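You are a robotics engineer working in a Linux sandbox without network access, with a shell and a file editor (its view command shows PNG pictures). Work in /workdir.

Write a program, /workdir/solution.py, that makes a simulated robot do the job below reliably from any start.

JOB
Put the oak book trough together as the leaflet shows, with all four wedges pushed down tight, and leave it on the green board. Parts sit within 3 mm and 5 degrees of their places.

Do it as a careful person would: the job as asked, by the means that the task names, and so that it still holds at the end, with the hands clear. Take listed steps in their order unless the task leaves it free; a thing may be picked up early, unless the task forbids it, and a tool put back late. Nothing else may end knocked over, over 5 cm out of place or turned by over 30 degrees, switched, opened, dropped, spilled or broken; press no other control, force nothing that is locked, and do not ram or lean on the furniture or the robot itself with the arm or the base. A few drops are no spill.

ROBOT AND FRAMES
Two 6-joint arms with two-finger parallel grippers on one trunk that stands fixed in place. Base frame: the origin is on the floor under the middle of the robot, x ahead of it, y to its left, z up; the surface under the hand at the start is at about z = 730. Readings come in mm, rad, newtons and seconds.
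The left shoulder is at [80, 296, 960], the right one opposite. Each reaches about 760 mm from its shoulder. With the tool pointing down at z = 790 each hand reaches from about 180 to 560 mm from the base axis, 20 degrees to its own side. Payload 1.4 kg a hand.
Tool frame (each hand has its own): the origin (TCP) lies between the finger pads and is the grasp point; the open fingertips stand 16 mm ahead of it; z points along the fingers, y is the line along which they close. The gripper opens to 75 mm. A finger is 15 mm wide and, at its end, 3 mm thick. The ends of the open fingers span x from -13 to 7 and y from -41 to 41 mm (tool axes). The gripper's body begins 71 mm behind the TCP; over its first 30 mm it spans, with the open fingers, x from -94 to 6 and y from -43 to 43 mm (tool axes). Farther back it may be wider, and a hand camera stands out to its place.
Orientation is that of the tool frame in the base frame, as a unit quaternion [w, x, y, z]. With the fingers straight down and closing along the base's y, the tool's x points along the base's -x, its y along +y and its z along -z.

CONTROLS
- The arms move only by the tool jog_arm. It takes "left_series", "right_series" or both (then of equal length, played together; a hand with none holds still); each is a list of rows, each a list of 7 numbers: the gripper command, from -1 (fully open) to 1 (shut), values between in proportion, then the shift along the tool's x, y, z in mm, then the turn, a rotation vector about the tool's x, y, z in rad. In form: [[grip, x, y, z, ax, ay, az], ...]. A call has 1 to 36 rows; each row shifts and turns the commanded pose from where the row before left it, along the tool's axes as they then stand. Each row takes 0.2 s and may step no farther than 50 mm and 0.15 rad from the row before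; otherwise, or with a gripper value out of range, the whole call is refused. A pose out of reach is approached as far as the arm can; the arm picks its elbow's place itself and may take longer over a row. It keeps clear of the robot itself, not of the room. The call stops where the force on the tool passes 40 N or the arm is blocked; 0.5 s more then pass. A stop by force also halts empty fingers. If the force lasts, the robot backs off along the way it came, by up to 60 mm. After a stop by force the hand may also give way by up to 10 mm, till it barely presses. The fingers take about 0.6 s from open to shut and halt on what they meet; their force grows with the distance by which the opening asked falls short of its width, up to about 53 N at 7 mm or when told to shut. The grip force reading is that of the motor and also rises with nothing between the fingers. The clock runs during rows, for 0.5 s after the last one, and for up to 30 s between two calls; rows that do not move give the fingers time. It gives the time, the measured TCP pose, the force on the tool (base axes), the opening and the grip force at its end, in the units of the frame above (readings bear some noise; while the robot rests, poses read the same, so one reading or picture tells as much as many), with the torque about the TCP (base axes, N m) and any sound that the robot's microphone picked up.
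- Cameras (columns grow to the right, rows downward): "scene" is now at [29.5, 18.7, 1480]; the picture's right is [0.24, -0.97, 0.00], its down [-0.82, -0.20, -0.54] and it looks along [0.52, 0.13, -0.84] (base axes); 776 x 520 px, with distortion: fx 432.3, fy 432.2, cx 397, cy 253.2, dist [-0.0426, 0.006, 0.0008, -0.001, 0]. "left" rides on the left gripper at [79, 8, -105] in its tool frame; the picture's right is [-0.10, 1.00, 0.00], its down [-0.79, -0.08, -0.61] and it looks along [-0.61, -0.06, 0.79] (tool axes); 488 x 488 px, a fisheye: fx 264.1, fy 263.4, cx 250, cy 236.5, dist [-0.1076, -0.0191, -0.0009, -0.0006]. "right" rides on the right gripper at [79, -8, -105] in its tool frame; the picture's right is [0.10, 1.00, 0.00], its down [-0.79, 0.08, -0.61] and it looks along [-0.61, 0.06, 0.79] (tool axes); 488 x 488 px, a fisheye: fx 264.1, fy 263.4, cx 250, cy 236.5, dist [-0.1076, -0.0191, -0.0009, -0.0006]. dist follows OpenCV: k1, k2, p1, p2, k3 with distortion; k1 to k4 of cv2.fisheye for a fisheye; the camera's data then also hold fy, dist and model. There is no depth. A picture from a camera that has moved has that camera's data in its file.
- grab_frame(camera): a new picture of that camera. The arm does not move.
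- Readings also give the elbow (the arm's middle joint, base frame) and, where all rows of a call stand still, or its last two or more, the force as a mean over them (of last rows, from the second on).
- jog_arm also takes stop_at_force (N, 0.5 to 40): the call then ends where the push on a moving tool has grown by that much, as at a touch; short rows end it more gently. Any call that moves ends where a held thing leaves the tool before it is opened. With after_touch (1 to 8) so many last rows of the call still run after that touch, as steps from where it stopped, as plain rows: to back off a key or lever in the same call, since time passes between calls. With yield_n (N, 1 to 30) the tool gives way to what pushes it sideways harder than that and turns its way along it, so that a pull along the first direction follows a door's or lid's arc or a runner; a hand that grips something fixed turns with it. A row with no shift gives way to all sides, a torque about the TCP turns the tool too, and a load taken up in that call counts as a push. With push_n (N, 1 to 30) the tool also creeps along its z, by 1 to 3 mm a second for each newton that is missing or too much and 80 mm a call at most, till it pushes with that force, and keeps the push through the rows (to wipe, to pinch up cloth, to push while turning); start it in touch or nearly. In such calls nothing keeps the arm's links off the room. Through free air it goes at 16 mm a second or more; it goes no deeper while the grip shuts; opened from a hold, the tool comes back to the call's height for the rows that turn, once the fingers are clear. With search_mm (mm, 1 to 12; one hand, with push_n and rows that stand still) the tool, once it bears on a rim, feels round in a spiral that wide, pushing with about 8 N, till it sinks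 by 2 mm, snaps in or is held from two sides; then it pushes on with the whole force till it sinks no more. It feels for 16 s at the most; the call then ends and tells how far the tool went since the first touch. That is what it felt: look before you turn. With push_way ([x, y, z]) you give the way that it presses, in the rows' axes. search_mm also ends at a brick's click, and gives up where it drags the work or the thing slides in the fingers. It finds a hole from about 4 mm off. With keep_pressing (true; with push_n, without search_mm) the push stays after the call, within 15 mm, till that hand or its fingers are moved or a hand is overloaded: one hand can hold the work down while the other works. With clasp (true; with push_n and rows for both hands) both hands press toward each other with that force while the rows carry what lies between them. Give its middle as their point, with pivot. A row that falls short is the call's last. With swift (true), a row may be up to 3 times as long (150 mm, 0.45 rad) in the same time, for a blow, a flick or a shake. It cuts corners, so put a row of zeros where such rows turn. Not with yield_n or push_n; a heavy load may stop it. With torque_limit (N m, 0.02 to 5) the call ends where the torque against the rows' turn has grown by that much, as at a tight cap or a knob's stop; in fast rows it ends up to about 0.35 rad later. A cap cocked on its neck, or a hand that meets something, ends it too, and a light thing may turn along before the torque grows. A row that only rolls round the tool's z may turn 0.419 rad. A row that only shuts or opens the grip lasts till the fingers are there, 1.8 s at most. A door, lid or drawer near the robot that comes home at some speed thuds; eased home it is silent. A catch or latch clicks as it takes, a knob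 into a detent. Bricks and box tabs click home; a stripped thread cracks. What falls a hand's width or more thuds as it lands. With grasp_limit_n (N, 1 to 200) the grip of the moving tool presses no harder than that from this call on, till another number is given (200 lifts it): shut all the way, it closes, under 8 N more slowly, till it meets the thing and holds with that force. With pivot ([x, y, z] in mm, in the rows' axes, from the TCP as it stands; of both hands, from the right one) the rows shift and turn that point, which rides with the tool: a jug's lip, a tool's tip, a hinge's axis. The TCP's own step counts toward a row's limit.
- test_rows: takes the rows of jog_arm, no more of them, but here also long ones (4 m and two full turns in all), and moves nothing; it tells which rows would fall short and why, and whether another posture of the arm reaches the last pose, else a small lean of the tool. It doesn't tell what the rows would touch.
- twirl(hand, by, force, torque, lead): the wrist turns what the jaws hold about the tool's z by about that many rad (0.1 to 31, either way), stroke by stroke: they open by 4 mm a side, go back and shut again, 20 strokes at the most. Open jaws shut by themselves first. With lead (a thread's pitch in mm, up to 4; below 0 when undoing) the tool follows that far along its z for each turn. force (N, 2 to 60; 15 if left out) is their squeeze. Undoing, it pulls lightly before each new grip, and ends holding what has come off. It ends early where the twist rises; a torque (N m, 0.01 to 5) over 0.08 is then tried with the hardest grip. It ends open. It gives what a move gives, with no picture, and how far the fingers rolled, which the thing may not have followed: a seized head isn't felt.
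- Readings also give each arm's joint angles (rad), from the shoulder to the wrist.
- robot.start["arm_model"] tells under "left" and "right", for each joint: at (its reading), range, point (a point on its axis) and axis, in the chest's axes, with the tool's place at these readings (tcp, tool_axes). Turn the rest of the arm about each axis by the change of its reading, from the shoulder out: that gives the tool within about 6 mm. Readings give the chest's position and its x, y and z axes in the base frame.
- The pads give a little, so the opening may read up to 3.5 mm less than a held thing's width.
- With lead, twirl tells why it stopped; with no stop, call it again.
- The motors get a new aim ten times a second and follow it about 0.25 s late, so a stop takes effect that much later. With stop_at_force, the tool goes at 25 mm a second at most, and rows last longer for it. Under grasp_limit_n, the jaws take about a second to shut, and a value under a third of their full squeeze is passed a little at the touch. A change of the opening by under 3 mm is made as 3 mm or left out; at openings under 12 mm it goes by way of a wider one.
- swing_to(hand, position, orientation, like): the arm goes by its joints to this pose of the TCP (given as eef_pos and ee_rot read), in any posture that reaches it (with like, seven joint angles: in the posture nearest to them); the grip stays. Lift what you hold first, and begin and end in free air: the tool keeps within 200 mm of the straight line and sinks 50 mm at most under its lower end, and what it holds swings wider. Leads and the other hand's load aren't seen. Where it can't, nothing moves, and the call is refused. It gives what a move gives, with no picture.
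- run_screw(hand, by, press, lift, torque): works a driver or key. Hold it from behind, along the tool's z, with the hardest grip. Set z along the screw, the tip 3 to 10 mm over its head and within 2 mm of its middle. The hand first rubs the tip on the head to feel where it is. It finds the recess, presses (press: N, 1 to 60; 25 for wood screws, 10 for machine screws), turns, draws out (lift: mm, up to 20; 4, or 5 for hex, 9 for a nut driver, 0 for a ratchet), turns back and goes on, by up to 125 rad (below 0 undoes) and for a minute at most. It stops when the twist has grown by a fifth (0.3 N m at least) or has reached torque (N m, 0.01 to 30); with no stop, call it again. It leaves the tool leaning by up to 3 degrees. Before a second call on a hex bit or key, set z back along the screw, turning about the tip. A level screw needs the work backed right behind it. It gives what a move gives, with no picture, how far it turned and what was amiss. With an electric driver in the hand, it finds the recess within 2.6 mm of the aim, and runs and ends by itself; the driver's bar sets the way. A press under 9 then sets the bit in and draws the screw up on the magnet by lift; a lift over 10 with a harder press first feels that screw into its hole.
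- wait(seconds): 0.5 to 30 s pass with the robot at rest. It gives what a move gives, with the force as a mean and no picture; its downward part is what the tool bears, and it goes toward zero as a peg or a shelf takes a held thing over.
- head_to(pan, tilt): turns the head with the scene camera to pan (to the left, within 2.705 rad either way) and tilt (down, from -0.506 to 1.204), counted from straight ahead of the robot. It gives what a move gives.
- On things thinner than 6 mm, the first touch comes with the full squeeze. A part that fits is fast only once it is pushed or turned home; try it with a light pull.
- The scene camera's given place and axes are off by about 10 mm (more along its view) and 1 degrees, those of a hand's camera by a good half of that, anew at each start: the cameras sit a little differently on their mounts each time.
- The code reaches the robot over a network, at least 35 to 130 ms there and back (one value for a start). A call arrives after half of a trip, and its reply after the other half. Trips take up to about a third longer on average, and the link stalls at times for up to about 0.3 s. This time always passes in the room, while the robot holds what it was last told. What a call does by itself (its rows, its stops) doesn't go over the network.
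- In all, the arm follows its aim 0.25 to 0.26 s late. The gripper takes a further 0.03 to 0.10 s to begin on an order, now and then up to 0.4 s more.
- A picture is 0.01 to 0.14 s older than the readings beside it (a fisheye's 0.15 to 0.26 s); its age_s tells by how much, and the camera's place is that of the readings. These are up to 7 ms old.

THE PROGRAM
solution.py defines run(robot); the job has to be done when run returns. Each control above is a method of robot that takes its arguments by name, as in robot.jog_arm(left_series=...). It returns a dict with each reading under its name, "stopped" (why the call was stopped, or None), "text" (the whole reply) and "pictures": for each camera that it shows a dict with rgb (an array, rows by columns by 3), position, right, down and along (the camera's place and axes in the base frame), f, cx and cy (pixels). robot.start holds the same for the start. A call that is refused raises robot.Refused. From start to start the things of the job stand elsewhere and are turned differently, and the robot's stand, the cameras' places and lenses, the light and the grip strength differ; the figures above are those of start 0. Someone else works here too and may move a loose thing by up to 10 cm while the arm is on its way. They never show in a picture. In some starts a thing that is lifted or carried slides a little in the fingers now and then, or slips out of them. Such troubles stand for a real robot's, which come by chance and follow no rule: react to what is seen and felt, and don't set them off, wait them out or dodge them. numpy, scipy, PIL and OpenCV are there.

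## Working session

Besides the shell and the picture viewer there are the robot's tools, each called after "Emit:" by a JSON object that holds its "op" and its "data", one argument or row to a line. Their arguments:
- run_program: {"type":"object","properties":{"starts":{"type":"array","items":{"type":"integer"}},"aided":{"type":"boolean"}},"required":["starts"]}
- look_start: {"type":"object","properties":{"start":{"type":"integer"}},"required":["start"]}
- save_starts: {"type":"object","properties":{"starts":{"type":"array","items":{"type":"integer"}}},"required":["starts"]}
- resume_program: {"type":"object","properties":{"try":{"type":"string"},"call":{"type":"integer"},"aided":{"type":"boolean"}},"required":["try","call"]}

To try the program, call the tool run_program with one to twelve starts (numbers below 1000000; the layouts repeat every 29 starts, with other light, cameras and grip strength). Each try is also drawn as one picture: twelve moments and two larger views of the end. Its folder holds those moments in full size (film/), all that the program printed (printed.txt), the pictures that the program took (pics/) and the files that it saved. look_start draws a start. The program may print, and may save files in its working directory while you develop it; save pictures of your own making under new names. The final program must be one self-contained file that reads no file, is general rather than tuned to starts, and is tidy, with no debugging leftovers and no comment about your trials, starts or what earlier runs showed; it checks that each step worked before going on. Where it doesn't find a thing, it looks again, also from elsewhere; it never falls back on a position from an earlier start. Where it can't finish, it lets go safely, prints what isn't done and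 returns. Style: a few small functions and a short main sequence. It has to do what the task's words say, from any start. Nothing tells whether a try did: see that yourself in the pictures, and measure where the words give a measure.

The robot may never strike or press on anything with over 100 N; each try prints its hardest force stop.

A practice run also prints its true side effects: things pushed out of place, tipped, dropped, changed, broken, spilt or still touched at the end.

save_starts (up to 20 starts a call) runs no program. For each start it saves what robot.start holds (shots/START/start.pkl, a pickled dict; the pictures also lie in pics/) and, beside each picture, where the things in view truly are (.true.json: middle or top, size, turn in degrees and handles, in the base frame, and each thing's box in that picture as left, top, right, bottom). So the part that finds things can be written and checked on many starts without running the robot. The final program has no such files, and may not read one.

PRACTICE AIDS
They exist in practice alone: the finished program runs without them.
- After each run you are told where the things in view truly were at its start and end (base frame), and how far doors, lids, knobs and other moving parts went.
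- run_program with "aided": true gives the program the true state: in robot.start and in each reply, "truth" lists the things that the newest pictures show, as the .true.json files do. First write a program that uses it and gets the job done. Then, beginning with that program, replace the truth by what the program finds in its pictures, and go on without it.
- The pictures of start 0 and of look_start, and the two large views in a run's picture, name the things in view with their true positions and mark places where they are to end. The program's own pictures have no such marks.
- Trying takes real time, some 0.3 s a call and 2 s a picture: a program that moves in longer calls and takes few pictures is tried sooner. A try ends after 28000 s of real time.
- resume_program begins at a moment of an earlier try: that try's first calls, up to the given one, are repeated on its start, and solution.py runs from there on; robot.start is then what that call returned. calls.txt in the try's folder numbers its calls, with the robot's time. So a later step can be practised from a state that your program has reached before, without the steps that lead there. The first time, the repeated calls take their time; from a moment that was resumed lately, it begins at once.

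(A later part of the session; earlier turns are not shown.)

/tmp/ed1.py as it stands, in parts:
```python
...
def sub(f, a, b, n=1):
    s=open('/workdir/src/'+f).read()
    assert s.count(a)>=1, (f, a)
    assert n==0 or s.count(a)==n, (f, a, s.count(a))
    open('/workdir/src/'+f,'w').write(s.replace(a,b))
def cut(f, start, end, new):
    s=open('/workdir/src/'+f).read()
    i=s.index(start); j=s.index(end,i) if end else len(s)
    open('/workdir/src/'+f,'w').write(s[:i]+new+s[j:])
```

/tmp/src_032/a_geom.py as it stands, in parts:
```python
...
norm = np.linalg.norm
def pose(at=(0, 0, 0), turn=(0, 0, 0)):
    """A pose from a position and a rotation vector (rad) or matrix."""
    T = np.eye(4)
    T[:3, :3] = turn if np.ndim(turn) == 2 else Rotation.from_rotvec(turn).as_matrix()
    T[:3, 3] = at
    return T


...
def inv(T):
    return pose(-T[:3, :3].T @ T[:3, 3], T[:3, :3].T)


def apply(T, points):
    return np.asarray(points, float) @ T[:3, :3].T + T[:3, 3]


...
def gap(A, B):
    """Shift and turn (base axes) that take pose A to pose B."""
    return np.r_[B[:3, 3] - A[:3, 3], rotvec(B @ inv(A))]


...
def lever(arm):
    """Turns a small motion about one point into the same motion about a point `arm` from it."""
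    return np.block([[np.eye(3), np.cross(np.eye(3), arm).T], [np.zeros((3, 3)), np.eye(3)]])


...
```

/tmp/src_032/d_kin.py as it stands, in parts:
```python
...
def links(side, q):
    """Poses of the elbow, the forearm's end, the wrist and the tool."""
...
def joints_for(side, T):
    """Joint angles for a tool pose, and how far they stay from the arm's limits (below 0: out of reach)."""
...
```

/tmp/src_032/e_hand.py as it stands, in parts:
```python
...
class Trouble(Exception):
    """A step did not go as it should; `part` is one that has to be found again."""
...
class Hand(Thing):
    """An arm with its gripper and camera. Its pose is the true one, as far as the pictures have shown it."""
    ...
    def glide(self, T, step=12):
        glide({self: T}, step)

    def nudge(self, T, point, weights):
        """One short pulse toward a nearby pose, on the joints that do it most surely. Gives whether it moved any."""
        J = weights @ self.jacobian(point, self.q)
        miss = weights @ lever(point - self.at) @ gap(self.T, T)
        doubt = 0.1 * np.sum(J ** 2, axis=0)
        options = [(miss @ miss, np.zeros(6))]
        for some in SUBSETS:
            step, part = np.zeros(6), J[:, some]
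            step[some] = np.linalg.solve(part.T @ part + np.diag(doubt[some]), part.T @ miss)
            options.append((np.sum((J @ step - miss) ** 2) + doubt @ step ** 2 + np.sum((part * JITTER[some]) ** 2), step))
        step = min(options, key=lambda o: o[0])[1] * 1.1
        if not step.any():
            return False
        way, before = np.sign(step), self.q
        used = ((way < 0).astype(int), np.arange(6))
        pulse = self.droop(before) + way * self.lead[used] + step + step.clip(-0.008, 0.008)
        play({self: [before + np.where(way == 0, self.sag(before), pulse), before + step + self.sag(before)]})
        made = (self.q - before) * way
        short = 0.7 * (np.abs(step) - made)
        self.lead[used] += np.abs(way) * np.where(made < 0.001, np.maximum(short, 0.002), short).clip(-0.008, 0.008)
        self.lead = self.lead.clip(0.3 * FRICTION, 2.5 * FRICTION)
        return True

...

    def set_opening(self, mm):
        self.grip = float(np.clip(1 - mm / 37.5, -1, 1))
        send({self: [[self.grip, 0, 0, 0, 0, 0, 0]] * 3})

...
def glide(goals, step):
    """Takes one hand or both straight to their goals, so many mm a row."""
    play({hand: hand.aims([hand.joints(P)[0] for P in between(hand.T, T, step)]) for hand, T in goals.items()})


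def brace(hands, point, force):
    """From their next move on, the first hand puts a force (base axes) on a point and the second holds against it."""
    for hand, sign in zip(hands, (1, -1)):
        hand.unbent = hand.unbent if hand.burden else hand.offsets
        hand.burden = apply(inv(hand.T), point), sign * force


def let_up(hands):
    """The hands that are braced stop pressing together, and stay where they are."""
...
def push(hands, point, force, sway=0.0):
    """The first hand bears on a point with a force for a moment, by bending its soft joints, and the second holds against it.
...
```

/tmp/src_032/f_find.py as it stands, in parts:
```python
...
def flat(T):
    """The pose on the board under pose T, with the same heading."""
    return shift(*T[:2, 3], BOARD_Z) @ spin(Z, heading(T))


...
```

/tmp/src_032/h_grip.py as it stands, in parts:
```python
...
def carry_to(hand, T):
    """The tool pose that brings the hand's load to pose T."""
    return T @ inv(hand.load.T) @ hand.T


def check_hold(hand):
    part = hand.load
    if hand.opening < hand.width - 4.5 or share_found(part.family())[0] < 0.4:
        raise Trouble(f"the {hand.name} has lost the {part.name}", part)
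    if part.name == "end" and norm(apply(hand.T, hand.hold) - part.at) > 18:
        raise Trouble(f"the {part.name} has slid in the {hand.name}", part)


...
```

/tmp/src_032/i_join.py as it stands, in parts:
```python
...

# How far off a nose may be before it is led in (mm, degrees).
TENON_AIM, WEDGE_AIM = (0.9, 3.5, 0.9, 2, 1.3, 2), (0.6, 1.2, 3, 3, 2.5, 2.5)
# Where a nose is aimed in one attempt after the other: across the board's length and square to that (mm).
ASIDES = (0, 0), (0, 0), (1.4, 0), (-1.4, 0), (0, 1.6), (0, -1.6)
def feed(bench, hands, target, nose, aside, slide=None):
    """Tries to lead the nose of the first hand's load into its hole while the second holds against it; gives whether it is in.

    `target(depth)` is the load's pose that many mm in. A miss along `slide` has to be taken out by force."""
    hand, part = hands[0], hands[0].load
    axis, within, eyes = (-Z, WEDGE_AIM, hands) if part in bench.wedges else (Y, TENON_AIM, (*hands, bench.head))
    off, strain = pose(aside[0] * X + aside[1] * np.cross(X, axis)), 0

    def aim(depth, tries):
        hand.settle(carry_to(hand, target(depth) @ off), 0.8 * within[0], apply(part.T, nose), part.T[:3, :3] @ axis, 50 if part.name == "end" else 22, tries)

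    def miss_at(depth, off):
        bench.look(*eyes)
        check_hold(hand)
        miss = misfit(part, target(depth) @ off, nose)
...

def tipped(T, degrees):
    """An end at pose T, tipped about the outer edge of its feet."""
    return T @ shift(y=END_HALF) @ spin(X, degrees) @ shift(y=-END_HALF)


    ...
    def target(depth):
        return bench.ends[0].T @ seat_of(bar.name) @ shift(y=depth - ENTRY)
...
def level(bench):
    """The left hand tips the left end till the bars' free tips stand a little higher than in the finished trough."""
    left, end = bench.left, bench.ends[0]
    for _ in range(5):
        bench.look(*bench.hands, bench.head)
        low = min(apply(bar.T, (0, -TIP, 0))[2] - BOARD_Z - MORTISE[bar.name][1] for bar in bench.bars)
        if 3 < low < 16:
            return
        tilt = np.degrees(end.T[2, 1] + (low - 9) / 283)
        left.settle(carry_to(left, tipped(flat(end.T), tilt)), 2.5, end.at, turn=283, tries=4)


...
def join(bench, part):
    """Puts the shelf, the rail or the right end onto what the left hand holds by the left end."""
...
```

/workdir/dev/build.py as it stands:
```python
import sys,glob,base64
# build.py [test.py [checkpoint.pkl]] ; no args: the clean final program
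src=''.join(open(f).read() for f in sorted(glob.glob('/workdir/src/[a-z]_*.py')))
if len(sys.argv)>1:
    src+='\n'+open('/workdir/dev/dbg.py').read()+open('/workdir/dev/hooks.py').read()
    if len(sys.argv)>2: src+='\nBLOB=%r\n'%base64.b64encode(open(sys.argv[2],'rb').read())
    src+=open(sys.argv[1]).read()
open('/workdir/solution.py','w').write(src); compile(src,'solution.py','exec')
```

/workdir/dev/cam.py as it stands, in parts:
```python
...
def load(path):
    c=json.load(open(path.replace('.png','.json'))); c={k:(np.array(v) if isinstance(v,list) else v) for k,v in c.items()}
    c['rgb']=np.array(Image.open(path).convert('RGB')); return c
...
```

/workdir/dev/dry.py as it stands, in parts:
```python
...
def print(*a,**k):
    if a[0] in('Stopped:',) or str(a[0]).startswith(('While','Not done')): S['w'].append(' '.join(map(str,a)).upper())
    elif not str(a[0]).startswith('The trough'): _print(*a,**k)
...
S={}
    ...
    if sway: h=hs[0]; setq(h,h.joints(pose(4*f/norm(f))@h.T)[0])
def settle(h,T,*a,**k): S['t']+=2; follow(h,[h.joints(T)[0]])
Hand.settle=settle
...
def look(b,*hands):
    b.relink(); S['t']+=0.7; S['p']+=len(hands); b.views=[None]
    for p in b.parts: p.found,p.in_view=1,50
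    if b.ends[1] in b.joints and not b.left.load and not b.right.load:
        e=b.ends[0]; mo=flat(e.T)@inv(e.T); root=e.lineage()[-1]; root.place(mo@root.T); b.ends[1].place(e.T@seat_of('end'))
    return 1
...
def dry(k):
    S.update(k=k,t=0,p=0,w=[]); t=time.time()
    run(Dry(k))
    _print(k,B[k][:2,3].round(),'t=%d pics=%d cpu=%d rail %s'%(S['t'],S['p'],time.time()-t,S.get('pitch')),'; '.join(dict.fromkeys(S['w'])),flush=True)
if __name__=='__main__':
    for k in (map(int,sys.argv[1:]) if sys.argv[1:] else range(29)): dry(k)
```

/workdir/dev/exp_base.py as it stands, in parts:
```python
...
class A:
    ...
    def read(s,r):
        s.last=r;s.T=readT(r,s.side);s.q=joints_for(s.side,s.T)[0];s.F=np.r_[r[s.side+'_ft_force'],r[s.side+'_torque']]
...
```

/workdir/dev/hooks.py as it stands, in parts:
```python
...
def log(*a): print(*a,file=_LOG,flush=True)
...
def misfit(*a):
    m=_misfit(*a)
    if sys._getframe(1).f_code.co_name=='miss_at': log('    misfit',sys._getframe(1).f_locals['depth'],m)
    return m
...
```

```bash
cd /workdir; cat dev/dryall.sh; nproc; cat > /tmp/rec.py <<'E'
import sys
ks=[int(a) for a in sys.argv[1:]]; sys.argv=['x','a','b']
src=open('/workdir/dev/dry.py').read().replace("if __name__=='__main__':","if False:")
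exec(src)
_feed=feed; REC=[]
def feed(b,hs,target,nose,aside,slide=None):
    h=hs[0]
    REC.append((S['k'],h.side,h.load.name,slide is not None,carry_to(h,target(0)),target(0),np.array(nose,float)))
    return _feed(b,hs,target,nose,aside,slide)
for k in ks: dry(k)
pickle.dump(REC,open('/tmp/rec_%d.pkl'%ks[0],'wb'))
E
for g in "0 1 2 3 4 5 6" "7 8 9 10 11 12 13" "14 15 16 17 18 19 20" "21 22 23 24 25 26 27 28"; do OMP_NUM_THREADS=1 python3 /tmp/rec.py $g > /tmp/rec_${g%% *}.txt 2>&1 & done; wait; cat /tmp/rec_*.txt | cut -c1-200
```

```text
cd /workdir
python3 dev/dry.py 0 1 2 3 4 5 6 7 8 9 10 11 12 13 14 > /tmp/d1.txt 2>&1 &  python3 dev/dry.py 15 16 17 18 19 20 21 22 23 24 25 26 27 28 > /tmp/d2.txt 2>&1; wait; cat /tmp/d1.txt /tmp/d2.txt
2
0 [432. 170.] t=789 pics=189 cpu=47 rail 28 
1 [445. -56.] t=799 pics=186 cpu=32 rail 28 
2 [438.  33.] t=811 pics=188 cpu=49 rail 28 
3 [432.  81.] t=774 pics=181 cpu=42 rail 28 
4 [444. -24.] t=798 pics=186 cpu=28 rail 28 
5 [437. -40.] t=799 pics=186 cpu=32 rail 28 
6 [397. 122.] t=780 pics=181 cpu=50 rail 28 
14 [436. 107.] t=791 pics=187 cpu=46 rail 28 
15 [382.  92.] t=777 pics=183 cpu=46 rail 28 choose travel 0.42
16 [483.   5.] t=807 pics=189 cpu=36 rail 28 
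17 [527. 102.] t=861 pics=200 cpu=47 rail 28 
18 [475.  84.] t=791 pics=186 cpu=44 rail 28 
19 [440. 127.] t=799 pics=189 cpu=51 rail 28 
20 [393.   1.] t=807 pics=187 cpu=38 rail 28 
21 [481.  29.] t=815 pics=191 cpu=48 rail 28 
22 [492. -42.] t=804 pics=188 cpu=32 rail 28 
23 [526. 162.] t=834 pics=191 cpu=51 rail 40 choose bring_together 0.42
24 [431. 126.] t=797 pics=189 cpu=50 rail 28 
25 [481. -55.] t=803 pics=188 cpu=31 rail 28 
26 [526. 117.] t=855 pics=200 cpu=47 rail 28 
27 [392.  64.] t=775 pics=181 cpu=46 rail 28 
28 [435.   4.] t=802 pics=188 cpu=17 rail 28 
7 [435.   4.] t=802 pics=188 cpu=36 rail 28 
8 [532.  78.] t=864 pics=198 cpu=46 rail 28 
9 [424. 134.] t=792 pics=187 cpu=52 rail 28 
10 [437.  39.] t=809 pics=188 cpu=49 rail 28 
11 [530. 100.] t=863 pics=200 cpu=46 rail 28 
12 [442. -38.] t=800 pics=186 cpu=33 rail 28 
13 [433.  46.] t=810 pics=188 cpu=42 rail 28 
```

```bash
cd /workdir; cat > /tmp/ns.py <<'E'
import sys,glob,pickle
exec(open('/workdir/src/a_geom.py').read()); exec(open('/workdir/src/d_kin.py').read())
np.set_printoptions(suppress=True,linewidth=200,precision=2)
FRICTION = np.array([7, 23, 18, 10, 14, 9]) * 1e-3
JITTER = np.array([1.2, 3, 3.5, 1.7, 1.3, 1.5]) * 1e-3
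MASK=np.array(list(itertools.product((0,1),repeat=6)),float)
REC=sorted(sum((pickle.load(open(f,'rb')) for f in glob.glob('/tmp/rec_*.pkl')),[]),key=lambda r:r[0])
rng=np.random.default_rng(0)
def jac(side,T,P,nose):
    q=joints_for(side,T)[0]; T=links(side,q)[-1]; pt=apply(P,nose)
    J=lever(pt-T[:3,3])@np.column_stack([gap(T,links(side,q+1e-4*e)[-1])/1e-4 for e in np.eye(6)])
    R=P[:3,:3].T; return np.vstack([R@J[:3],np.degrees(R@J[3:])]),q
def plan(J,miss,w):
    J=w[:,None]*J; miss=w*miss; doubt=0.1*(J**2).sum(0)
    A=(J.T@J+np.diag(doubt))[None]*MASK[:,:,None]*MASK[:,None,:]+np.eye(6)*(1-MASK)[:,:,None]
    st=np.linalg.solve(A,((J.T@miss)*MASK)[...,None])[...,0]
    cost=((st@J.T-miss)**2).sum(1)+(st**2)@doubt+MASK@(((J*JITTER)**2).sum(0))
    return st[cost.argmin()]*1.1
class Sim:
    def __init__(s,J,ax):
        s.J,s.ax=J,ax; s.n=0; s.looks=0
        s.x=J@(rng.normal(size=6)*0.3*FRICTION); s.x[ax]+=-8   # pose relative to the mouth, axial counted inward
        s.cross=None
    def nudge(s,goal,w):
        st=plan(s.J,goal-(s.x+rng.normal(size=6)*[.1,.1,.1,.03,.03,.03]),w)
        if not st.any(): return False
        made=np.maximum(np.abs(st)/1.1*(1+0.3*rng.normal(size=6))+JITTER*rng.normal(size=6),0)*np.sign(st)
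        new=s.x+s.J@made; s.n+=1
        if s.adv and s.cross is None and new[s.ax]>0.3:
            f=np.clip((0.3-s.x[s.ax])/max(new[s.ax]-s.x[s.ax],1e-6),0,1); s.cross=s.x+f*(new-s.x)
        s.x=new; return True
    adv=False
    def settle(s,depth,tol,tries):
        goal=np.zeros(6); goal[s.ax]=depth; w=1/np.array(tol,float)
        for _ in range(tries):
            if norm(w*(goal-s.x))<1 or not s.nudge(goal,w): break
    def miss(s,d):
        s.looks+=1; m=s.x.copy(); m[s.ax]-=d; return m
def tol(mm,axial,turn,ax,roll=None):
    t=np.r_[[mm]*3,[np.degrees(mm/turn)]*3]; t[ax]=axial
    if roll: t[3+ax]=np.degrees(mm/roll)
    return t
def old(s,name,within):
    turn=50 if name=='end' else 22; mm=0.8*within[0]; t=tol(mm,mm/0.4,turn,s.ax)
    for k in range(6):
        m=s.miss(-3)
        if (np.abs(m)<within).all(): break
        s.settle(-3,t,6)
    s.adv=True; s.settle(-0.5,t,2); s.settle(3.5,t,1)
def test(f,names,N=30,show=False):
    out=[]
    for k,side,name,second,T,P,nose in REC:
        if name not in names or second: continue
        J,q=jac(side,T,P,nose); ax=2 if name=='wedge' else 1
        if ax==2: J=J*np.array([1,1,-1,1,1,1])[:,None]
        within=np.array((0.6, 1.2, 3, 3, 2.5, 2.5) if ax==2 else (0.9, 3.5, 0.9, 2, 1.3, 2))
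        r=[]
        for _ in range(N):
            s=Sim(J,ax); f(s,name,within); c=s.x if s.cross is None else s.cross
            lat=np.abs(c[[0,3-ax]]); ok=(lat<((0.9,3) if ax==2 else (1.3,1.3))).all()
            r.append((s.cross is not None,ok,s.cross is not None and ok and abs(c[3+ax])<(5 if ax==2 else 1.4),s.x[ax],abs(c[3+ax]),np.abs(c[3:]).max(),s.n,s.looks))
        out.append(np.mean(r,0))
        if show: print(k,side,name,out[-1],q)
    out=np.array(out); print(f.__name__,names,'cross ok both depth roll maxang nudges looks',out.mean(0),'worst',np.sort(out[:,2])[:4])
if __name__=='__main__':
    test(old,['shelf'],30,True)
    for n in('rail','end','wedge'): test(old,[n],10)
E
python3 /tmp/ns.py
```

```text
0 right shelf [ 0.    0.57  0.   -2.77  0.34  1.14  7.6   3.13] [ 0.89  0.99  1.22  0.37  1.13 -0.59]
1 right shelf [0.47 0.73 0.33 0.13 0.24 0.97 6.6  2.  ] [ 0.57  0.85  1.4   0.61  1.16 -0.94]
2 right shelf [ 0.4   0.73  0.2  -0.02  0.25  0.79  6.3   2.  ] [ 0.62  0.88  1.34  0.63  1.17 -0.91]
3 right shelf [ 0.17  0.53  0.1  -0.57  0.32  1.03  6.4   2.07] [ 0.67  0.92  1.27  0.63  1.19 -0.84]
4 right shelf [0.47 0.73 0.33 0.13 0.27 0.93 6.6  2.  ] [ 0.63  0.91  1.28  0.64  1.18 -0.89]
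5 right shelf [0.37 0.63 0.2  0.01 0.27 0.85 6.07 2.  ] [ 0.61  0.86  1.39  0.61  1.17 -0.92]
6 right shelf [0.5  0.67 0.37 0.   0.27 0.92 5.93 2.  ] [ 0.77  0.97  1.18  0.71  1.17 -0.92]
7 right shelf [ 0.33  0.73  0.23 -0.15  0.28  0.98  6.33  2.  ] [ 0.64  0.89  1.32  0.63  1.18 -0.89]
8 right shelf [0.3  0.77 0.2  0.12 0.3  0.88 6.67 2.  ] [ 0.55  1.02  1.14  0.57  0.99 -0.9 ]
9 right shelf [0.4  0.83 0.37 0.03 0.35 1.   6.17 1.97] [ 0.69  1.02  1.15  0.6   0.97 -0.95]
10 right shelf [ 0.3   0.67  0.2  -0.39  0.38  0.87  6.4   2.03] [ 0.63  0.89  1.32  0.63  1.18 -0.9 ]
11 right shelf [ 0.    0.37  0.   -3.38  0.28  1.07  7.57  3.87] [ 0.56  0.98  1.24  0.33  1.17 -0.54]
12 right shelf [0.43 0.77 0.3  0.03 0.25 0.94 6.63 2.  ] [ 0.6   0.88  1.35  0.61  1.18 -0.89]
13 right shelf [ 0.23  0.73  0.17 -0.31  0.32  1.03  6.57  2.  ] [ 0.61  0.85  1.41  0.59  1.18 -0.9 ]
14 right shelf [0.63 0.57 0.43 0.57 0.42 0.84 5.83 2.  ] [ 0.63  0.99  1.19  0.62  0.95 -1.02]
15 right shelf [0.67 0.73 0.53 0.55 0.29 0.92 6.27 2.  ] [ 0.7   0.95  1.22  0.72  1.15 -1.01]
16 right shelf [0.33 0.77 0.27 0.03 0.38 0.91 6.07 2.  ] [ 0.53  0.98  1.21  0.56  0.98 -0.94]
17 right shelf [ 0.    0.53  0.   -3.37  0.26  1.22  7.63  4.57] [ 0.57  0.98  1.24  0.34  1.16 -0.55]
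18 right shelf [0.77 0.9  0.77 0.9  0.45 0.83 6.6  2.1 ] [ 0.57  1.04  1.1   0.71  0.93 -1.09]
19 right shelf [0.4  0.73 0.27 0.03 0.37 0.87 6.27 2.  ] [ 0.68  1.    1.17  0.59  0.97 -0.97]
20 right shelf [0.67 0.83 0.53 0.58 0.24 0.94 5.87 2.  ] [ 0.67  0.95  1.22  0.73  1.14 -1.02]
21 right shelf [0.47 0.53 0.2  0.28 0.31 0.89 6.27 2.  ] [ 0.51  0.94  1.29  0.52  0.97 -0.95]
22 right shelf [0.57 0.67 0.37 0.43 0.23 0.92 6.03 2.  ] [ 0.51  0.94  1.23  0.71  1.15 -0.98]
23 right shelf [ 0.    0.47  0.   -3.97  0.33  0.97  7.6   4.8 ] [ 0.59  0.89  1.43  0.23  1.18 -0.51]
24 right shelf [0.57 0.83 0.47 0.39 0.37 0.87 6.07 2.  ] [ 0.69  0.98  1.22  0.58  0.96 -0.98]
25 right shelf [0.4  0.77 0.37 0.23 0.28 0.87 6.1  2.  ] [ 0.54  0.92  1.27  0.69  1.16 -0.98]
26 right shelf [ 0.07  0.5   0.   -1.67  0.31  0.99  6.4   2.27] [ 0.54  0.88  1.42  0.34  1.06 -0.74]
27 right shelf [0.37 0.8  0.3  0.15 0.28 0.86 6.4  2.  ] [ 0.75  0.9   1.3   0.66  1.17 -0.94]
28 right shelf [ 0.3   0.83  0.27 -0.37  0.32  0.93  6.57  2.  ] [ 0.64  0.89  1.32  0.63  1.18 -0.89]
old ['shelf'] cross ok both depth roll maxang nudges looks [ 0.36  0.69  0.27 -0.43  0.31  0.94  6.48  2.3 ] worst [0. 0. 0. 0.]
old ['rail'] cross ok both depth roll maxang nudges looks [ 0.44  0.71  0.39 -0.19  0.29  0.84  6.38  2.28] worst [0. 0. 0. 0.]
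old ['end'] cross ok both depth roll maxang nudges looks [0.86 0.91 0.79 1.36 0.4  0.98 6.39 2.23] worst [0.4 0.5 0.6 0.6]
old ['wedge'] cross ok both depth roll maxang nudges looks [0.89 0.9  0.84 2.27 0.91 1.   5.8  1.98] worst [0.4 0.4 0.4 0.5]
```

```bash
cd /workdir; cat > /tmp/ns2.py <<'E'
exec(open('/tmp/ns.py').read().replace("if __name__=='__main__':","if False:"))
class Sim2(Sim):
    def __init__(s,J,ax):
        Sim.__init__(s,J,ax); s.face=rng.normal()*0.8; s.bias=rng.normal(size=2)*0.35; s.inn=False; s.lat=[0,3-ax]
    def fits(s,x):
        cap=(1.3,3.2) if s.ax==2 else 1.75-0.25*abs(x[4])
        return (np.abs(x[s.lat]+s.bias)<cap).all()
    def nudge(s,goal,w):
        st=plan(s.J,goal-(s.x+rng.normal(size=6)*[.1,.1,.1,.03,.03,.03]),w)
        if not st.any(): return False
        made=np.maximum(np.abs(st)/1.1*(1+0.3*rng.normal(size=6))+JITTER*rng.normal(size=6),0)*np.sign(st)
        new=s.x+s.J@made; s.n+=1; ax=s.ax
        if new[ax]>s.face+0.5:
            f=np.clip((s.face+0.5-s.x[ax])/max(new[ax]-s.x[ax],1e-6),0,1); c=s.x+f*(new-s.x)
            if s.inn or (s.fits(c) and s.x[ax]<s.face-0.01) or s.fits(new):
                s.inn=True; new[s.lat]=np.clip(new[s.lat]+s.bias,-1,1)-s.bias; new[ax]=min(new[ax],s.face+(6 if ax==2 else 1.5))
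            else: new[ax]=s.face
        else:
            s.inn=False
            if not s.fits(new): new[ax]=min(new[ax],s.face)
        s.x=new; return True
def test(f,names,N=12,show=False):
    out=[]
    for k,side,name,second,T,P,nose in REC:
        if name not in names or second: continue
        J,q=jac(side,T,P,nose); ax=2 if name=='wedge' else 1
        if ax==2: J=J*np.array([1,1,-1,1,1,1])[:,None]
        within=np.array((0.6, 1.2, 3, 3, 2.5, 2.5) if ax==2 else (0.9, 3.5, 0.9, 2, 1.3, 2))
        r=[]
        for _ in range(N):
            s=Sim2(J,ax); f(s,name,within); c=s.x
            r.append((s.inn,s.inn or (s.fits(c) and c[ax]>s.face-1),abs(c[3+ax]),abs(c[3+ax])>1.5,np.abs(c[3:]).max(),s.n,s.looks))
        out.append(np.mean(r,0))
        if show: print(k,side,name,out[-1],q)
    out=np.array(out); print('%-22s %-6s'%(f.__name__,names[0]),'in near roll roll>1.5 maxang nudges looks',out.mean(0),'worst',np.sort(out[:,1])[:4],flush=True)
def variant(axial=1.0,turn=22,roll=50,steps=((-1,3),(1,2),(3,2)),coarse=True,adv_axial=1.0,adv_mm=1.0):
    def f(s,name,within):
        mm=0.8*within[0]; t=tol(mm,mm/0.4,turn,s.ax,roll if s.ax==1 else None); soft=[s.ax,3,4,5]
        for k in range(6):
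            m=s.miss(-3)
            if (np.abs(m)<within).all(): break
            if coarse and (np.abs(m)>within)[soft].any(): s.settle(-3,tol(3,2,150,s.ax),3)
            s.settle(-3,t,6)
        t=tol(mm*adv_mm,mm*adv_axial,turn,s.ax,roll if s.ax==1 else None)
        for d,n in steps: s.settle(d,t,n)
    f.__name__='t%d r%s ax%.1f %s'%(turn,roll,adv_axial,''.join('%gx%d '%x for x in steps)); return f
if __name__=='__main__':
    for f in (old,variant(),variant(adv_axial=0.6),variant(steps=((-1,3),(2.5,5))),variant(steps=((3,6),)),variant(steps=((3,6),),adv_axial=2),variant(turn=12,roll=40),variant(steps=((-1.5,2),(0,2),(1.5,2),(3,2)))):
        test(f,['shelf'])
E
time python3 /tmp/ns2.py
```

```text
old                    shelf  in near roll roll>1.5 maxang nudges looks [0.26 0.59 0.29 0.   0.95 6.61 2.28] worst [0. 0. 0. 0.]
t22 r50 ax1.0 -1x3 1x2 3x2  shelf  in near roll roll>1.5 maxang nudges looks [0.95 0.97 0.16 0.   1.27 9.69 2.02] worst [0.92 0.92 0.92 0.92]
t22 r50 ax0.6 -1x3 1x2 3x2  shelf  in near roll roll>1.5 maxang nudges looks [0.98 0.99 0.2  0.   1.38 9.83 2.01] worst [0.92 0.92 0.92 0.92]
t22 r50 ax1.0 -1x3 2.5x5  shelf  in near roll roll>1.5 maxang nudges looks [0.96 1.   0.19 0.   1.33 9.81 2.01] worst [1. 1. 1. 1.]
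t22 r50 ax1.0 3x6      shelf  in near roll roll>1.5 maxang nudges looks [0.99 1.   0.18 0.   1.64 8.75 2.02] worst [1. 1. 1. 1.]
t22 r50 ax2.0 3x6      shelf  in near roll roll>1.5 maxang nudges looks [0.81 0.96 0.16 0.   1.11 7.54 2.01] worst [0.67 0.67 0.83 0.92]
t12 r40 ax1.0 -1x3 1x2 3x2  shelf  in near roll roll>1.5 maxang nudges looks [0.99 0.99 0.25 0.   1.42 9.3  2.  ] worst [0.92 0.92 0.92 0.92]
t22 r50 ax1.0 -1.5x2 0x2 1.5x2 3x2  shelf  in near roll roll>1.5 maxang nudges looks [ 0.99  0.99  0.17  0.    1.31 10.67  2.  ] worst [0.83 0.92 1.   1.  ]
real	0m3.541s
user	0m3.662s
sys	0m0.051s
```

```bash
cd /workdir; cat > /tmp/ns3.py <<'E'
exec(open('/tmp/ns2.py').read().replace("if __name__=='__main__':","if False:"))
for name in ('shelf','rail','end','wedge'):
    for f in (old,variant(steps=((-1,2),(3,4))),variant(steps=((3,5),)),variant(steps=((3,4),)),variant(turn=30,steps=((3,5),)),variant(turn=50,steps=((3,5),)),variant(steps=((3,5),),adv_axial=1.3),variant(steps=((4,5),),adv_axial=1.6)):
        test(f,[name],20)
E
time python3 /tmp/ns3.py
```

```text
0 right shelf [ 0.    0.57  0.   -2.77  0.34  1.14  7.6   3.13] [ 0.89  0.99  1.22  0.37  1.13 -0.59]
1 right shelf [0.47 0.73 0.33 0.13 0.24 0.97 6.6  2.  ] [ 0.57  0.85  1.4   0.61  1.16 -0.94]
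2 right shelf [ 0.4   0.73  0.2  -0.02  0.25  0.79  6.3   2.  ] [ 0.62  0.88  1.34  0.63  1.17 -0.91]
3 right shelf [ 0.17  0.53  0.1  -0.57  0.32  1.03  6.4   2.07] [ 0.67  0.92  1.27  0.63  1.19 -0.84]
4 right shelf [0.47 0.73 0.33 0.13 0.27 0.93 6.6  2.  ] [ 0.63  0.91  1.28  0.64  1.18 -0.89]
5 right shelf [0.37 0.63 0.2  0.01 0.27 0.85 6.07 2.  ] [ 0.61  0.86  1.39  0.61  1.17 -0.92]
6 right shelf [0.5  0.67 0.37 0.   0.27 0.92 5.93 2.  ] [ 0.77  0.97  1.18  0.71  1.17 -0.92]
7 right shelf [ 0.33  0.73  0.23 -0.15  0.28  0.98  6.33  2.  ] [ 0.64  0.89  1.32  0.63  1.18 -0.89]
8 right shelf [0.3  0.77 0.2  0.12 0.3  0.88 6.67 2.  ] [ 0.55  1.02  1.14  0.57  0.99 -0.9 ]
9 right shelf [0.4  0.83 0.37 0.03 0.35 1.   6.17 1.97] [ 0.69  1.02  1.15  0.6   0.97 -0.95]
10 right shelf [ 0.3   0.67  0.2  -0.39  0.38  0.87  6.4   2.03] [ 0.63  0.89  1.32  0.63  1.18 -0.9 ]
11 right shelf [ 0.    0.37  0.   -3.38  0.28  1.07  7.57  3.87] [ 0.56  0.98  1.24  0.33  1.17 -0.54]
12 right shelf [0.43 0.77 0.3  0.03 0.25 0.94 6.63 2.  ] [ 0.6   0.88  1.35  0.61  1.18 -0.89]
13 right shelf [ 0.23  0.73  0.17 -0.31  0.32  1.03  6.57  2.  ] [ 0.61  0.85  1.41  0.59  1.18 -0.9 ]
14 right shelf [0.63 0.57 0.43 0.57 0.42 0.84 5.83 2.  ] [ 0.63  0.99  1.19  0.62  0.95 -1.02]
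15 right shelf [0.67 0.73 0.53 0.55 0.29 0.92 6.27 2.  ] [ 0.7   0.95  1.22  0.72  1.15 -1.01]
16 right shelf [0.33 0.77 0.27 0.03 0.38 0.91 6.07 2.  ] [ 0.53  0.98  1.21  0.56  0.98 -0.94]
17 right shelf [ 0.    0.53  0.   -3.37  0.26  1.22  7.63  4.57] [ 0.57  0.98  1.24  0.34  1.16 -0.55]
18 right shelf [0.77 0.9  0.77 0.9  0.45 0.83 6.6  2.1 ] [ 0.57  1.04  1.1   0.71  0.93 -1.09]
19 right shelf [0.4  0.73 0.27 0.03 0.37 0.87 6.27 2.  ] [ 0.68  1.    1.17  0.59  0.97 -0.97]
20 right shelf [0.67 0.83 0.53 0.58 0.24 0.94 5.87 2.  ] [ 0.67  0.95  1.22  0.73  1.14 -1.02]
21 right shelf [0.47 0.53 0.2  0.28 0.31 0.89 6.27 2.  ] [ 0.51  0.94  1.29  0.52  0.97 -0.95]
22 right shelf [0.57 0.67 0.37 0.43 0.23 0.92 6.03 2.  ] [ 0.51  0.94  1.23  0.71  1.15 -0.98]
23 right shelf [ 0.    0.47  0.   -3.97  0.33  0.97  7.6   4.8 ] [ 0.59  0.89  1.43  0.23  1.18 -0.51]
24 right shelf [0.57 0.83 0.47 0.39 0.37 0.87 6.07 2.  ] [ 0.69  0.98  1.22  0.58  0.96 -0.98]
25 right shelf [0.4  0.77 0.37 0.23 0.28 0.87 6.1  2.  ] [ 0.54  0.92  1.27  0.69  1.16 -0.98]
26 right shelf [ 0.07  0.5   0.   -1.67  0.31  0.99  6.4   2.27] [ 0.54  0.88  1.42  0.34  1.06 -0.74]
27 right shelf [0.37 0.8  0.3  0.15 0.28 0.86 6.4  2.  ] [ 0.75  0.9   1.3   0.66  1.17 -0.94]
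28 right shelf [ 0.3   0.83  0.27 -0.37  0.32  0.93  6.57  2.  ] [ 0.64  0.89  1.32  0.63  1.18 -0.89]
old ['shelf'] cross ok both depth roll maxang nudges looks [ 0.36  0.69  0.27 -0.43  0.31  0.94  6.48  2.3 ] worst [0. 0. 0. 0.]
old ['rail'] cross ok both depth roll maxang nudges looks [ 0.44  0.71  0.39 -0.19  0.29  0.84  6.38  2.28] worst [0. 0. 0. 0.]
old ['end'] cross ok both depth roll maxang nudges looks [0.86 0.91 0.79 1.36 0.4  0.98 6.39 2.23] worst [0.4 0.5 0.6 0.6]
old ['wedge'] cross ok both depth roll maxang nudges looks [0.89 0.9  0.84 2.27 0.91 1.   5.8  1.98] worst [0.4 0.4 0.4 0.5]
old                    shelf  in near roll roll>1.5 maxang nudges looks [0.23 0.55 0.29 0.   0.95 6.54 2.26] worst [0.   0.   0.05 0.05]
t22 r50 ax1.0 -1x2 3x4  shelf  in near roll roll>1.5 maxang nudges looks [0.98 0.99 0.17 0.   1.42 8.92 2.  ] worst [0.95 0.95 0.95 0.95]
t22 r50 ax1.0 3x5      shelf  in near roll roll>1.5 maxang nudges looks [0.97 0.98 0.18 0.   1.51 7.93 2.01] worst [0.8  0.95 0.95 0.95]
t22 r50 ax1.0 3x4      shelf  in near roll roll>1.5 maxang nudges looks [0.96 0.98 0.19 0.   1.44 7.09 2.01] worst [0.9  0.9  0.9  0.95]
t30 r50 ax1.0 3x5      shelf  in near roll roll>1.5 maxang nudges looks [0.98 0.98 0.24 0.   1.39 8.16 2.01] worst [0.9  0.9  0.95 0.95]
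t50 r50 ax1.0 3x5      shelf  in near roll roll>1.5 maxang nudges looks [0.97 0.98 0.53 0.   1.03 8.21 2.02] worst [0.85 0.95 0.95 0.95]
t22 r50 ax1.3 3x5      shelf  in near roll roll>1.5 maxang nudges looks [0.97 1.   0.18 0.   1.38 7.81 2.01] worst [0.95 1.   1.   1.  ]
t22 r50 ax1.6 4x5      shelf  in near roll roll>1.5 maxang nudges looks [0.99 0.99 0.18 0.   1.52 8.07 2.02] worst [0.95 0.95 0.95 0.95]
old                    rail   in near roll roll>1.5 maxang nudges looks [0.36 0.58 0.27 0.   0.86 6.18 2.18] worst [0.05 0.05 0.15 0.2 ]
t22 r50 ax1.0 -1x2 3x4  rail   in near roll roll>1.5 maxang nudges looks [0.98 0.99 0.18 0.   1.34 8.78 2.01] worst [0.95 0.95 0.95 0.95]
t22 r50 ax1.0 3x5      rail   in near roll roll>1.5 maxang nudges looks [0.99 0.99 0.18 0.   1.36 7.78 2.  ] worst [0.9  0.95 0.95 0.95]
t22 r50 ax1.0 3x4      rail   in near roll roll>1.5 maxang nudges looks [0.96 0.97 0.18 0.   1.27 6.92 2.01] worst [0.75 0.8  0.95 0.95]
t30 r50 ax1.0 3x5      rail   in near roll roll>1.5 maxang nudges looks [0.98 0.99 0.24 0.   1.23 7.83 2.02] worst [0.95 0.95 0.95 0.95]
t50 r50 ax1.0 3x5      rail   in near roll roll>1.5 maxang nudges looks [0.97 0.99 0.53 0.01 0.95 7.99 2.01] worst [0.95 0.95 0.95 0.95]
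t22 r50 ax1.3 3x5      rail   in near roll roll>1.5 maxang nudges looks [0.98 0.99 0.17 0.   1.28 7.7  2.02] worst [0.95 0.95 0.95 1.  ]
t22 r50 ax1.6 4x5      rail   in near roll roll>1.5 maxang nudges looks [0.99 0.99 0.19 0.   1.39 8.09 2.02] worst [0.95 0.95 0.95 1.  ]
old                    end    in near roll roll>1.5 maxang nudges looks [0.7  0.91 0.41 0.   1.12 6.25 2.27] worst [0.75 0.8  0.8  0.8 ]
t22 r50 ax1.0 -1x2 3x4  end    in near roll roll>1.5 maxang nudges looks [0.99 1.   0.25 0.   2.6  9.26 2.26] worst [0.95 1.   1.   1.  ]
t22 r50 ax1.0 3x5      end    in near roll roll>1.5 maxang nudges looks [0.99 1.   0.25 0.   2.83 8.51 2.28] worst [0.95 0.95 1.   1.  ]
t22 r50 ax1.0 3x4      end    in near roll roll>1.5 maxang nudges looks [0.99 1.   0.27 0.   2.6  7.46 2.2 ] worst [0.95 0.95 1.   1.  ]
t30 r50 ax1.0 3x5      end    in near roll roll>1.5 maxang nudges looks [0.99 1.   0.32 0.   2.51 8.51 2.28] worst [0.95 1.   1.   1.  ]
t50 r50 ax1.0 3x5      end    in near roll roll>1.5 maxang nudges looks [0.99 1.   0.57 0.   1.83 8.42 2.24] worst [1. 1. 1. 1.]
t22 r50 ax1.3 3x5      end    in near roll roll>1.5 maxang nudges looks [1.   1.   0.27 0.   2.71 8.33 2.28] worst [1. 1. 1. 1.]
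t22 r50 ax1.6 4x5      end    in near roll roll>1.5 maxang nudges looks [1.   1.   0.3  0.   3.26 8.59 2.3 ] worst [1. 1. 1. 1.]
old                    wedge  in near roll roll>1.5 maxang nudges looks [0.81 0.91 1.08 0.1  1.14 5.74 1.98] worst [0.7  0.7  0.7  0.75]
t22 r50 ax1.0 -1x2 3x4  wedge  in near roll roll>1.5 maxang nudges looks [0.99 1.   1.14 0.17 1.17 8.26 1.98] worst [0.95 0.95 0.95 0.95]
t22 r50 ax1.0 3x5      wedge  in near roll roll>1.5 maxang nudges looks [1.   1.   1.06 0.12 1.11 6.88 1.98] worst [0.9 1.  1.  1. ]
t22 r50 ax1.0 3x4      wedge  in near roll roll>1.5 maxang nudges looks [0.99 1.   1.05 0.13 1.11 6.55 1.98] worst [0.95 0.95 0.95 0.95]
t30 r50 ax1.0 3x5      wedge  in near roll roll>1.5 maxang nudges looks [0.99 1.   0.83 0.01 0.91 6.97 1.98] worst [1. 1. 1. 1.]
t50 r50 ax1.0 3x5      wedge  in near roll roll>1.5 maxang nudges looks [0.99 1.   0.52 0.   0.67 7.08 1.98] worst [1. 1. 1. 1.]
t22 r50 ax1.3 3x5      wedge  in near roll roll>1.5 maxang nudges looks [0.99 1.   0.98 0.07 1.02 6.68 1.98] worst [1. 1. 1. 1.]
t22 r50 ax1.6 4x5      wedge  in near roll roll>1.5 maxang nudges looks [1.   1.   1.04 0.11 1.08 6.7  1.98] worst [1. 1. 1. 1.]
real	0m32.149s
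user	0m32.123s
sys	0m0.027s
```

```bash
cd /workdir; cat /tmp/ed1.py | head -20; cat > /tmp/ns3.py <<'E'
exec(open('/tmp/ns.py').read().replace("if __name__=='__main__':","if False:"))
exec(open('/tmp/ns2.py').read().split('\n',1)[1].replace("if __name__=='__main__':","if False:"))
def v2(square,aim_t=(0.9,3.5,0.9,1.8,1.2,1.8),ax=1.0,n=5,d=3,scale=0.8):
    def f(s,name,within):
        within=np.array(aim_t) if s.ax==1 else within
        for k in range(6):
            m=s.miss(-3)
            if (np.abs(m)<within).all(): break
            if square: s.settle(-3,square,3)
            s.settle(-3,scale*within,6)
        t=scale*within; t[s.ax]=ax*t[0]
        s.settle(d,t,n)
    f.__name__='%s ax%.1f n%d d%g sc%.1f'%(square and square[2:4],ax,n,d,scale); return f
for name in ('shelf','rail','end','wedge'):
    for f in (v2(None),v2((2.5,2.5,2.5,1,1,1)),v2((3,3,3,1.3,1.3,1.3)),v2((3.5,3.5,3.5,1.3,1.3,1.3)),v2((3,3,3,1.3,1.3,1.3),ax=1.3),v2((3,3,3,1.3,1.3,1.3),ax=1.3,scale=1),v2((3,3,3,1.3,1.3,1.3),ax=1.3,n=4,d=3.5,scale=1)):
        test(f,[name],20)
E
time python3 /tmp/ns3.py
```

```text
import re
def sub(f, a, b, n=1):
    s=open('/workdir/src/'+f).read()
    assert s.count(a)>=1, (f, a)
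    assert n==0 or s.count(a)==n, (f, a, s.count(a))
    open('/workdir/src/'+f,'w').write(s.replace(a,b))
def cut(f, start, end, new):
    s=open('/workdir/src/'+f).read()
    i=s.index(start); j=s.index(end,i) if end else len(s)
    open('/workdir/src/'+f,'w').write(s[:i]+new+s[j:])
None ax1.0 n5 d3 sc0.8 shelf  in near roll roll>1.5 maxang nudges looks [0.98 0.99 0.24 0.   1.33 9.04 3.92] worst [0.9  0.95 0.95 0.95]
(2.5, 1) ax1.0 n5 d3 sc0.8 shelf  in near roll roll>1.5 maxang nudges looks [0.96 0.98 0.27 0.   1.39 7.79 1.99] worst [0.8  0.9  0.95 0.95]
(3, 1.3) ax1.0 n5 d3 sc0.8 shelf  in near roll roll>1.5 maxang nudges looks [0.98 0.99 0.25 0.   1.36 7.51 1.99] worst [0.9  0.95 0.95 0.95]
(3.5, 1.3) ax1.0 n5 d3 sc0.8 shelf  in near roll roll>1.5 maxang nudges looks [0.98 0.99 0.26 0.   1.32 7.59 2.  ] worst [0.9  0.9  0.95 0.95]
(3, 1.3) ax1.3 n5 d3 sc0.8 shelf  in near roll roll>1.5 maxang nudges looks [0.97 0.99 0.24 0.   1.24 7.37 2.  ] worst [0.85 0.95 0.95 1.  ]
(3, 1.3) ax1.3 n5 d3 sc1.0 shelf  in near roll roll>1.5 maxang nudges looks [0.95 0.99 0.25 0.   1.23 6.94 1.99] worst [0.9  0.9  0.95 1.  ]
(3, 1.3) ax1.3 n4 d3.5 sc1.0 shelf  in near roll roll>1.5 maxang nudges looks [0.96 0.98 0.25 0.   1.28 6.42 2.  ] worst [0.9  0.9  0.9  0.95]
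None ax1.0 n5 d3 sc0.8 rail   in near roll roll>1.5 maxang nudges looks [0.97 0.98 0.25 0.   1.26 8.73 3.53] worst [0.85 0.95 0.95 0.95]
(2.5, 1) ax1.0 n5 d3 sc0.8 rail   in near roll roll>1.5 maxang nudges looks [0.98 0.99 0.26 0.   1.22 7.67 1.99] worst [0.95 0.95 0.95 0.95]
(3, 1.3) ax1.0 n5 d3 sc0.8 rail   in near roll roll>1.5 maxang nudges looks [0.97 0.98 0.24 0.   1.23 7.44 2.  ] worst [0.8  0.9  0.9  0.95]
(3.5, 1.3) ax1.0 n5 d3 sc0.8 rail   in near roll roll>1.5 maxang nudges looks [0.98 0.98 0.26 0.   1.19 7.41 1.99] worst [0.9  0.9  0.9  0.95]
(3, 1.3) ax1.3 n5 d3 sc0.8 rail   in near roll roll>1.5 maxang nudges looks [0.97 0.99 0.26 0.   1.11 7.36 1.99] worst [0.85 0.9  0.95 0.95]
(3, 1.3) ax1.3 n5 d3 sc1.0 rail   in near roll roll>1.5 maxang nudges looks [0.97 0.99 0.25 0.   1.11 6.89 2.  ] worst [0.9  0.95 1.   1.  ]
(3, 1.3) ax1.3 n4 d3.5 sc1.0 rail   in near roll roll>1.5 maxang nudges looks [0.96 0.97 0.27 0.   1.16 6.27 2.  ] worst [0.8  0.8  0.85 0.9 ]
None ax1.0 n5 d3 sc0.8 end    in near roll roll>1.5 maxang nudges looks [0.99 0.99 0.35 0.   2.67 8.15 2.2 ] worst [0.9  0.95 1.   1.  ]
(2.5, 1) ax1.0 n5 d3 sc0.8 end    in near roll roll>1.5 maxang nudges looks [1.   1.   0.33 0.   2.53 8.36 2.25] worst [1. 1. 1. 1.]
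(3, 1.3) ax1.0 n5 d3 sc0.8 end    in near roll roll>1.5 maxang nudges looks [1.   1.   0.33 0.   2.53 8.19 2.3 ] worst [0.95 1.   1.   1.  ]
(3.5, 1.3) ax1.0 n5 d3 sc0.8 end    in near roll roll>1.5 maxang nudges looks [0.99 1.   0.34 0.   2.52 8.02 2.21] worst [0.95 1.   1.   1.  ]
(3, 1.3) ax1.3 n5 d3 sc0.8 end    in near roll roll>1.5 maxang nudges looks [0.99 1.   0.32 0.   2.34 7.94 2.19] worst [0.95 1.   1.   1.  ]
(3, 1.3) ax1.3 n5 d3 sc1.0 end    in near roll roll>1.5 maxang nudges looks [0.99 1.   0.35 0.   2.35 7.39 2.24] worst [0.95 1.   1.   1.  ]
(3, 1.3) ax1.3 n4 d3.5 sc1.0 end    in near roll roll>1.5 maxang nudges looks [1.   1.   0.36 0.   2.45 6.74 2.21] worst [0.95 0.95 1.   1.  ]
None ax1.0 n5 d3 sc0.8 wedge  in near roll roll>1.5 maxang nudges looks [1.   1.   1.75 0.64 1.88 6.99 2.57] worst [0.95 1.   1.   1.  ]
(2.5, 1) ax1.0 n5 d3 sc0.8 wedge  in near roll roll>1.5 maxang nudges looks [1.   1.   1.36 0.39 1.53 5.8  1.98] worst [0.95 1.   1.   1.  ]
(3, 1.3) ax1.0 n5 d3 sc0.8 wedge  in near roll roll>1.5 maxang nudges looks [1.   1.   1.41 0.42 1.55 5.8  1.98] worst [0.95 1.   1.   1.  ]
(3.5, 1.3) ax1.0 n5 d3 sc0.8 wedge  in near roll roll>1.5 maxang nudges looks [1.   1.   1.39 0.41 1.56 5.85 2.  ] worst [0.95 1.   1.   1.  ]
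(3, 1.3) ax1.3 n5 d3 sc0.8 wedge  in near roll roll>1.5 maxang nudges looks [1.   1.   1.29 0.32 1.38 5.66 1.98] worst [0.95 1.   1.   1.  ]
(3, 1.3) ax1.3 n5 d3 sc1.0 wedge  in near roll roll>1.5 maxang nudges looks [1.   1.   1.28 0.31 1.38 4.93 1.98] worst [1. 1. 1. 1.]
(3, 1.3) ax1.3 n4 d3.5 sc1.0 wedge  in near roll roll>1.5 maxang nudges looks [1.   1.   1.36 0.36 1.43 4.82 1.98] worst [0.95 0.95 0.95 0.95]
real	0m22.361s
user	0m22.448s
sys	0m0.070s
```

```bash
cd /workdir; cat > /tmp/e40.py <<'E'
exec(open('/tmp/ed1.py').read())
cut('e_hand.py','        made = (self.q - before) * way','    def set_opening','''        went = self.q - before
        short = 0.7 * (np.abs(step) - went * way)
        self.lead[used] += np.abs(way) * np.where(went * way < 0.001, np.maximum(short, 0.002), short).clip(-0.008, 0.008)
        crept = (way == 0) * (went - went.clip(-0.003, 0.003))
        self.lead = (self.lead + np.outer((-1, 1), crept.clip(-0.008, 0.008))).clip(0.3 * FRICTION, 2.5 * FRICTION)
        return True

    def settle(self, T, within, point=None, axes=np.eye(3), tries=8):
        """Nudges till a point that rides with the tool is where pose T has it, within so many mm along the axes and degrees about them."""
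        tip = apply(inv(self.T), self.at if point is None else point)
        weights = np.kron(np.diag([1, np.degrees(1)]), axes.T) / np.reshape(within, (-1, 1))
        for _ in range(tries):
            point = apply(self.T, tip)
            if norm(weights @ lever(point - self.at) @ gap(self.T, T)) < 1 or not self.nudge(T, point, weights):
                break

''')
sub('i_join.py','''# How far off a nose may be before it is led in (mm, degrees).
TENON_AIM, WEDGE_AIM = (0.9, 3.5, 0.9, 2, 1.3, 2), (0.6, 1.2, 3, 3, 2.5, 2.5)
''','''# How far off a nose may be as it is led in, and at first (mm, degrees).
TENON_AIM, WEDGE_AIM, ROUGH_AIM = np.array([(0.9, 1.1, 0.9, 1.8, 1.2, 1.8), (0.6, 1.2, 0.8, 2.2, 1.8, 1.8), (3, 3, 3, 1.3, 1.3, 1.3)])
''')
cut('i_join.py','    off, strain = pose(','def tipped','''    off, strain, waiting = pose(aside[0] * X + aside[1] * np.cross(X, axis)), 0, within + np.r_[2 * np.abs(axis), 0, 0, 0]

    def aim(depth, within, tries):
        hand.settle(carry_to(hand, target(depth) @ off), within, apply(part.T, nose), part.T[:3, :3], tries)

    def miss_at(depth, off):
        bench.look(*eyes)
        check_hold(hand)
        miss = misfit(part, target(depth) @ off, nose)
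        if norm(miss[:3]) > 45:
            raise Trouble(f"the hole for the {part.name} is not where it was")
        return miss
    for k in range(6):
        miss = miss_at(-3, off)
        if (np.abs(miss) < waiting).all():
            break
        if norm(miss[:3]) > 12:
            hand.glide(carry_to(hand, target(-8)), 4)
        if slide is None:
            aim(-3, ROUGH_AIM, 3)
        elif k:
            strain -= 0.25 * np.clip(miss[:3] @ slide, -3, 3)
            brace(hands, apply(part.T, nose), strain * part.T[:3, :3] @ slide)
            glide({h: h.T for h in hands}, 12)
        aim(-3, 0.8 * waiting, 6)
    lead = hand.lead.copy()  # what is learnt in contact does not hold in free air
    aim(3.5, within, 5)
    hand.lead = lead
    for newtons in (2, 3.5, 5):
        push(hands, apply(part.T, nose), newtons * part.T[:3, :3] @ axis, 2.2 if part in bench.wedges else 1.5)
        miss = miss_at(0, np.eye(4))[:3]
        depth, beside = miss @ axis, np.abs(miss - axis * (miss @ axis))
        if not 0 < depth < 3.5 or (beside > 2.5 * within[:3]).any():
            break
    let_up(hands)
    if depth > 3.5 and norm(beside) < 9:
        return True
    aim(-6, ROUGH_AIM, 3)
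    return False


''')
sub('i_join.py','left.settle(carry_to(left, tipped(flat(end.T), tilt)), 2.5, end.at, turn=283, tries=4)','left.settle(carry_to(left, tipped(flat(end.T), tilt)), (2.5, 2.5, 2.5, 0.5, 0.5, 0.5), end.at, tries=4)')
E
python3 /tmp/e40.py; grep -n "settle" src/*.py dev/hooks.py; cat >> dev/hooks.py <<'E'
_settle=Hand.settle
def _st(self,T,within,point=None,axes=np.eye(3),tries=8):
    t=self.reply['time_s']; tip=apply(inv(self.T),self.at if point is None else point); _settle(self,T,within,point,axes,tries)
    if sys._getframe(1).f_code.co_name=='aim':
        m=lever(apply(T,tip)-T[:3,3])@gap(T,self.T)
        log('    aim',sys._getframe(1).f_locals['depth'],'%.1f'%within[0],'%.0fs'%(self.reply['time_s']-t),np.r_[axes.T@m[:3],np.degrees(axes.T@m[3:])].round(1))
Hand.settle=_st
E
sed -i 's/def settle(h,T,\*a,\*\*k)/def settle(h,T,*a,**k)/' dev/dry.py; python3 dev/dry.py 23 3; cat /tmp/cap.py
```

```text
src/e_hand.py:152:    def settle(self, T, within, point=None, axes=np.eye(3), tries=8):
src/h_grip.py:86:        hand.settle(goal, 3 if back else within)
src/i_join.py:20:        hand.settle(carry_to(hand, target(depth) @ off), within, apply(part.T, nose), part.T[:3, :3], tries)
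src/i_join.py:110:        left.settle(carry_to(left, tipped(flat(end.T), tilt)), (2.5, 2.5, 2.5, 0.5, 0.5, 0.5), end.at, tries=4)
23 [526. 162.] t=832 pics=191 cpu=28 rail 40 choose bring_together 0.42
3 [432.  81.] t=771 pics=181 cpu=21 rail 28 
CAP[:]=[1500,4]
```

```bash
cd /workdir; echo 'CAP[:]=[1200,4]' > /tmp/cap.py; python3 dev/build.py /tmp/cap.py; cat /tmp/t9.py | head -30; cd /tmp/w && timeout 500 python3 /tmp/t9.py 2>&1 | tail -5
```

```text
import pickle,glob,time,runpy,cv2,numpy as np
src=open('/workdir/solution.py').read()+'''
def run(robot):
    b=Bench(robot); b.board.place(shift(440,-30,740))
    for p,P in zip(b.parts,(shift(35,0,9),shift(-105,0,22),shift(30,245),shift(30,-245),shift(0,-335))): p.place(b.board.T@P)
    b.look(b.left); b.look(b.left,b.right,b.head); b.view(b.head.camera); checkpoint(b,'x')
    b.joints[b.shelf]=b.seats(b.shelf)[0]; b.joints[b.wedges[0]]=b.shelf,slot_of('shelf',1); b.relink()
    def press_home():
        b.look(b.left)
    press_home(); gauge(b,b.wedges[0]); search(b,b.views[0],b.rail)
    b.joints[b.ends[1]]=b.seats(b.ends[1])[0]; b.joints[b.rail]=b.seats(b.rail)[0]; press_home()
    try: find_again(b,[b.rail])
    except Trouble as e: print('While',e)
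'''
open('/tmp/w/s2.py','w').write(src)
G=runpy.run_path('/tmp/w/s2.py'); globals().update({k:v for k,v in G.items() if k!='print'})
exec(open('/tmp/t8.py').read().split('\n',2)[2].split('r=Fake(4)')[0])
r=Fake(4); t=time.time(); runpy.run_path('/tmp/w/s2.py')['run'](r); print(time.time()-t)
9.209341049194336
```

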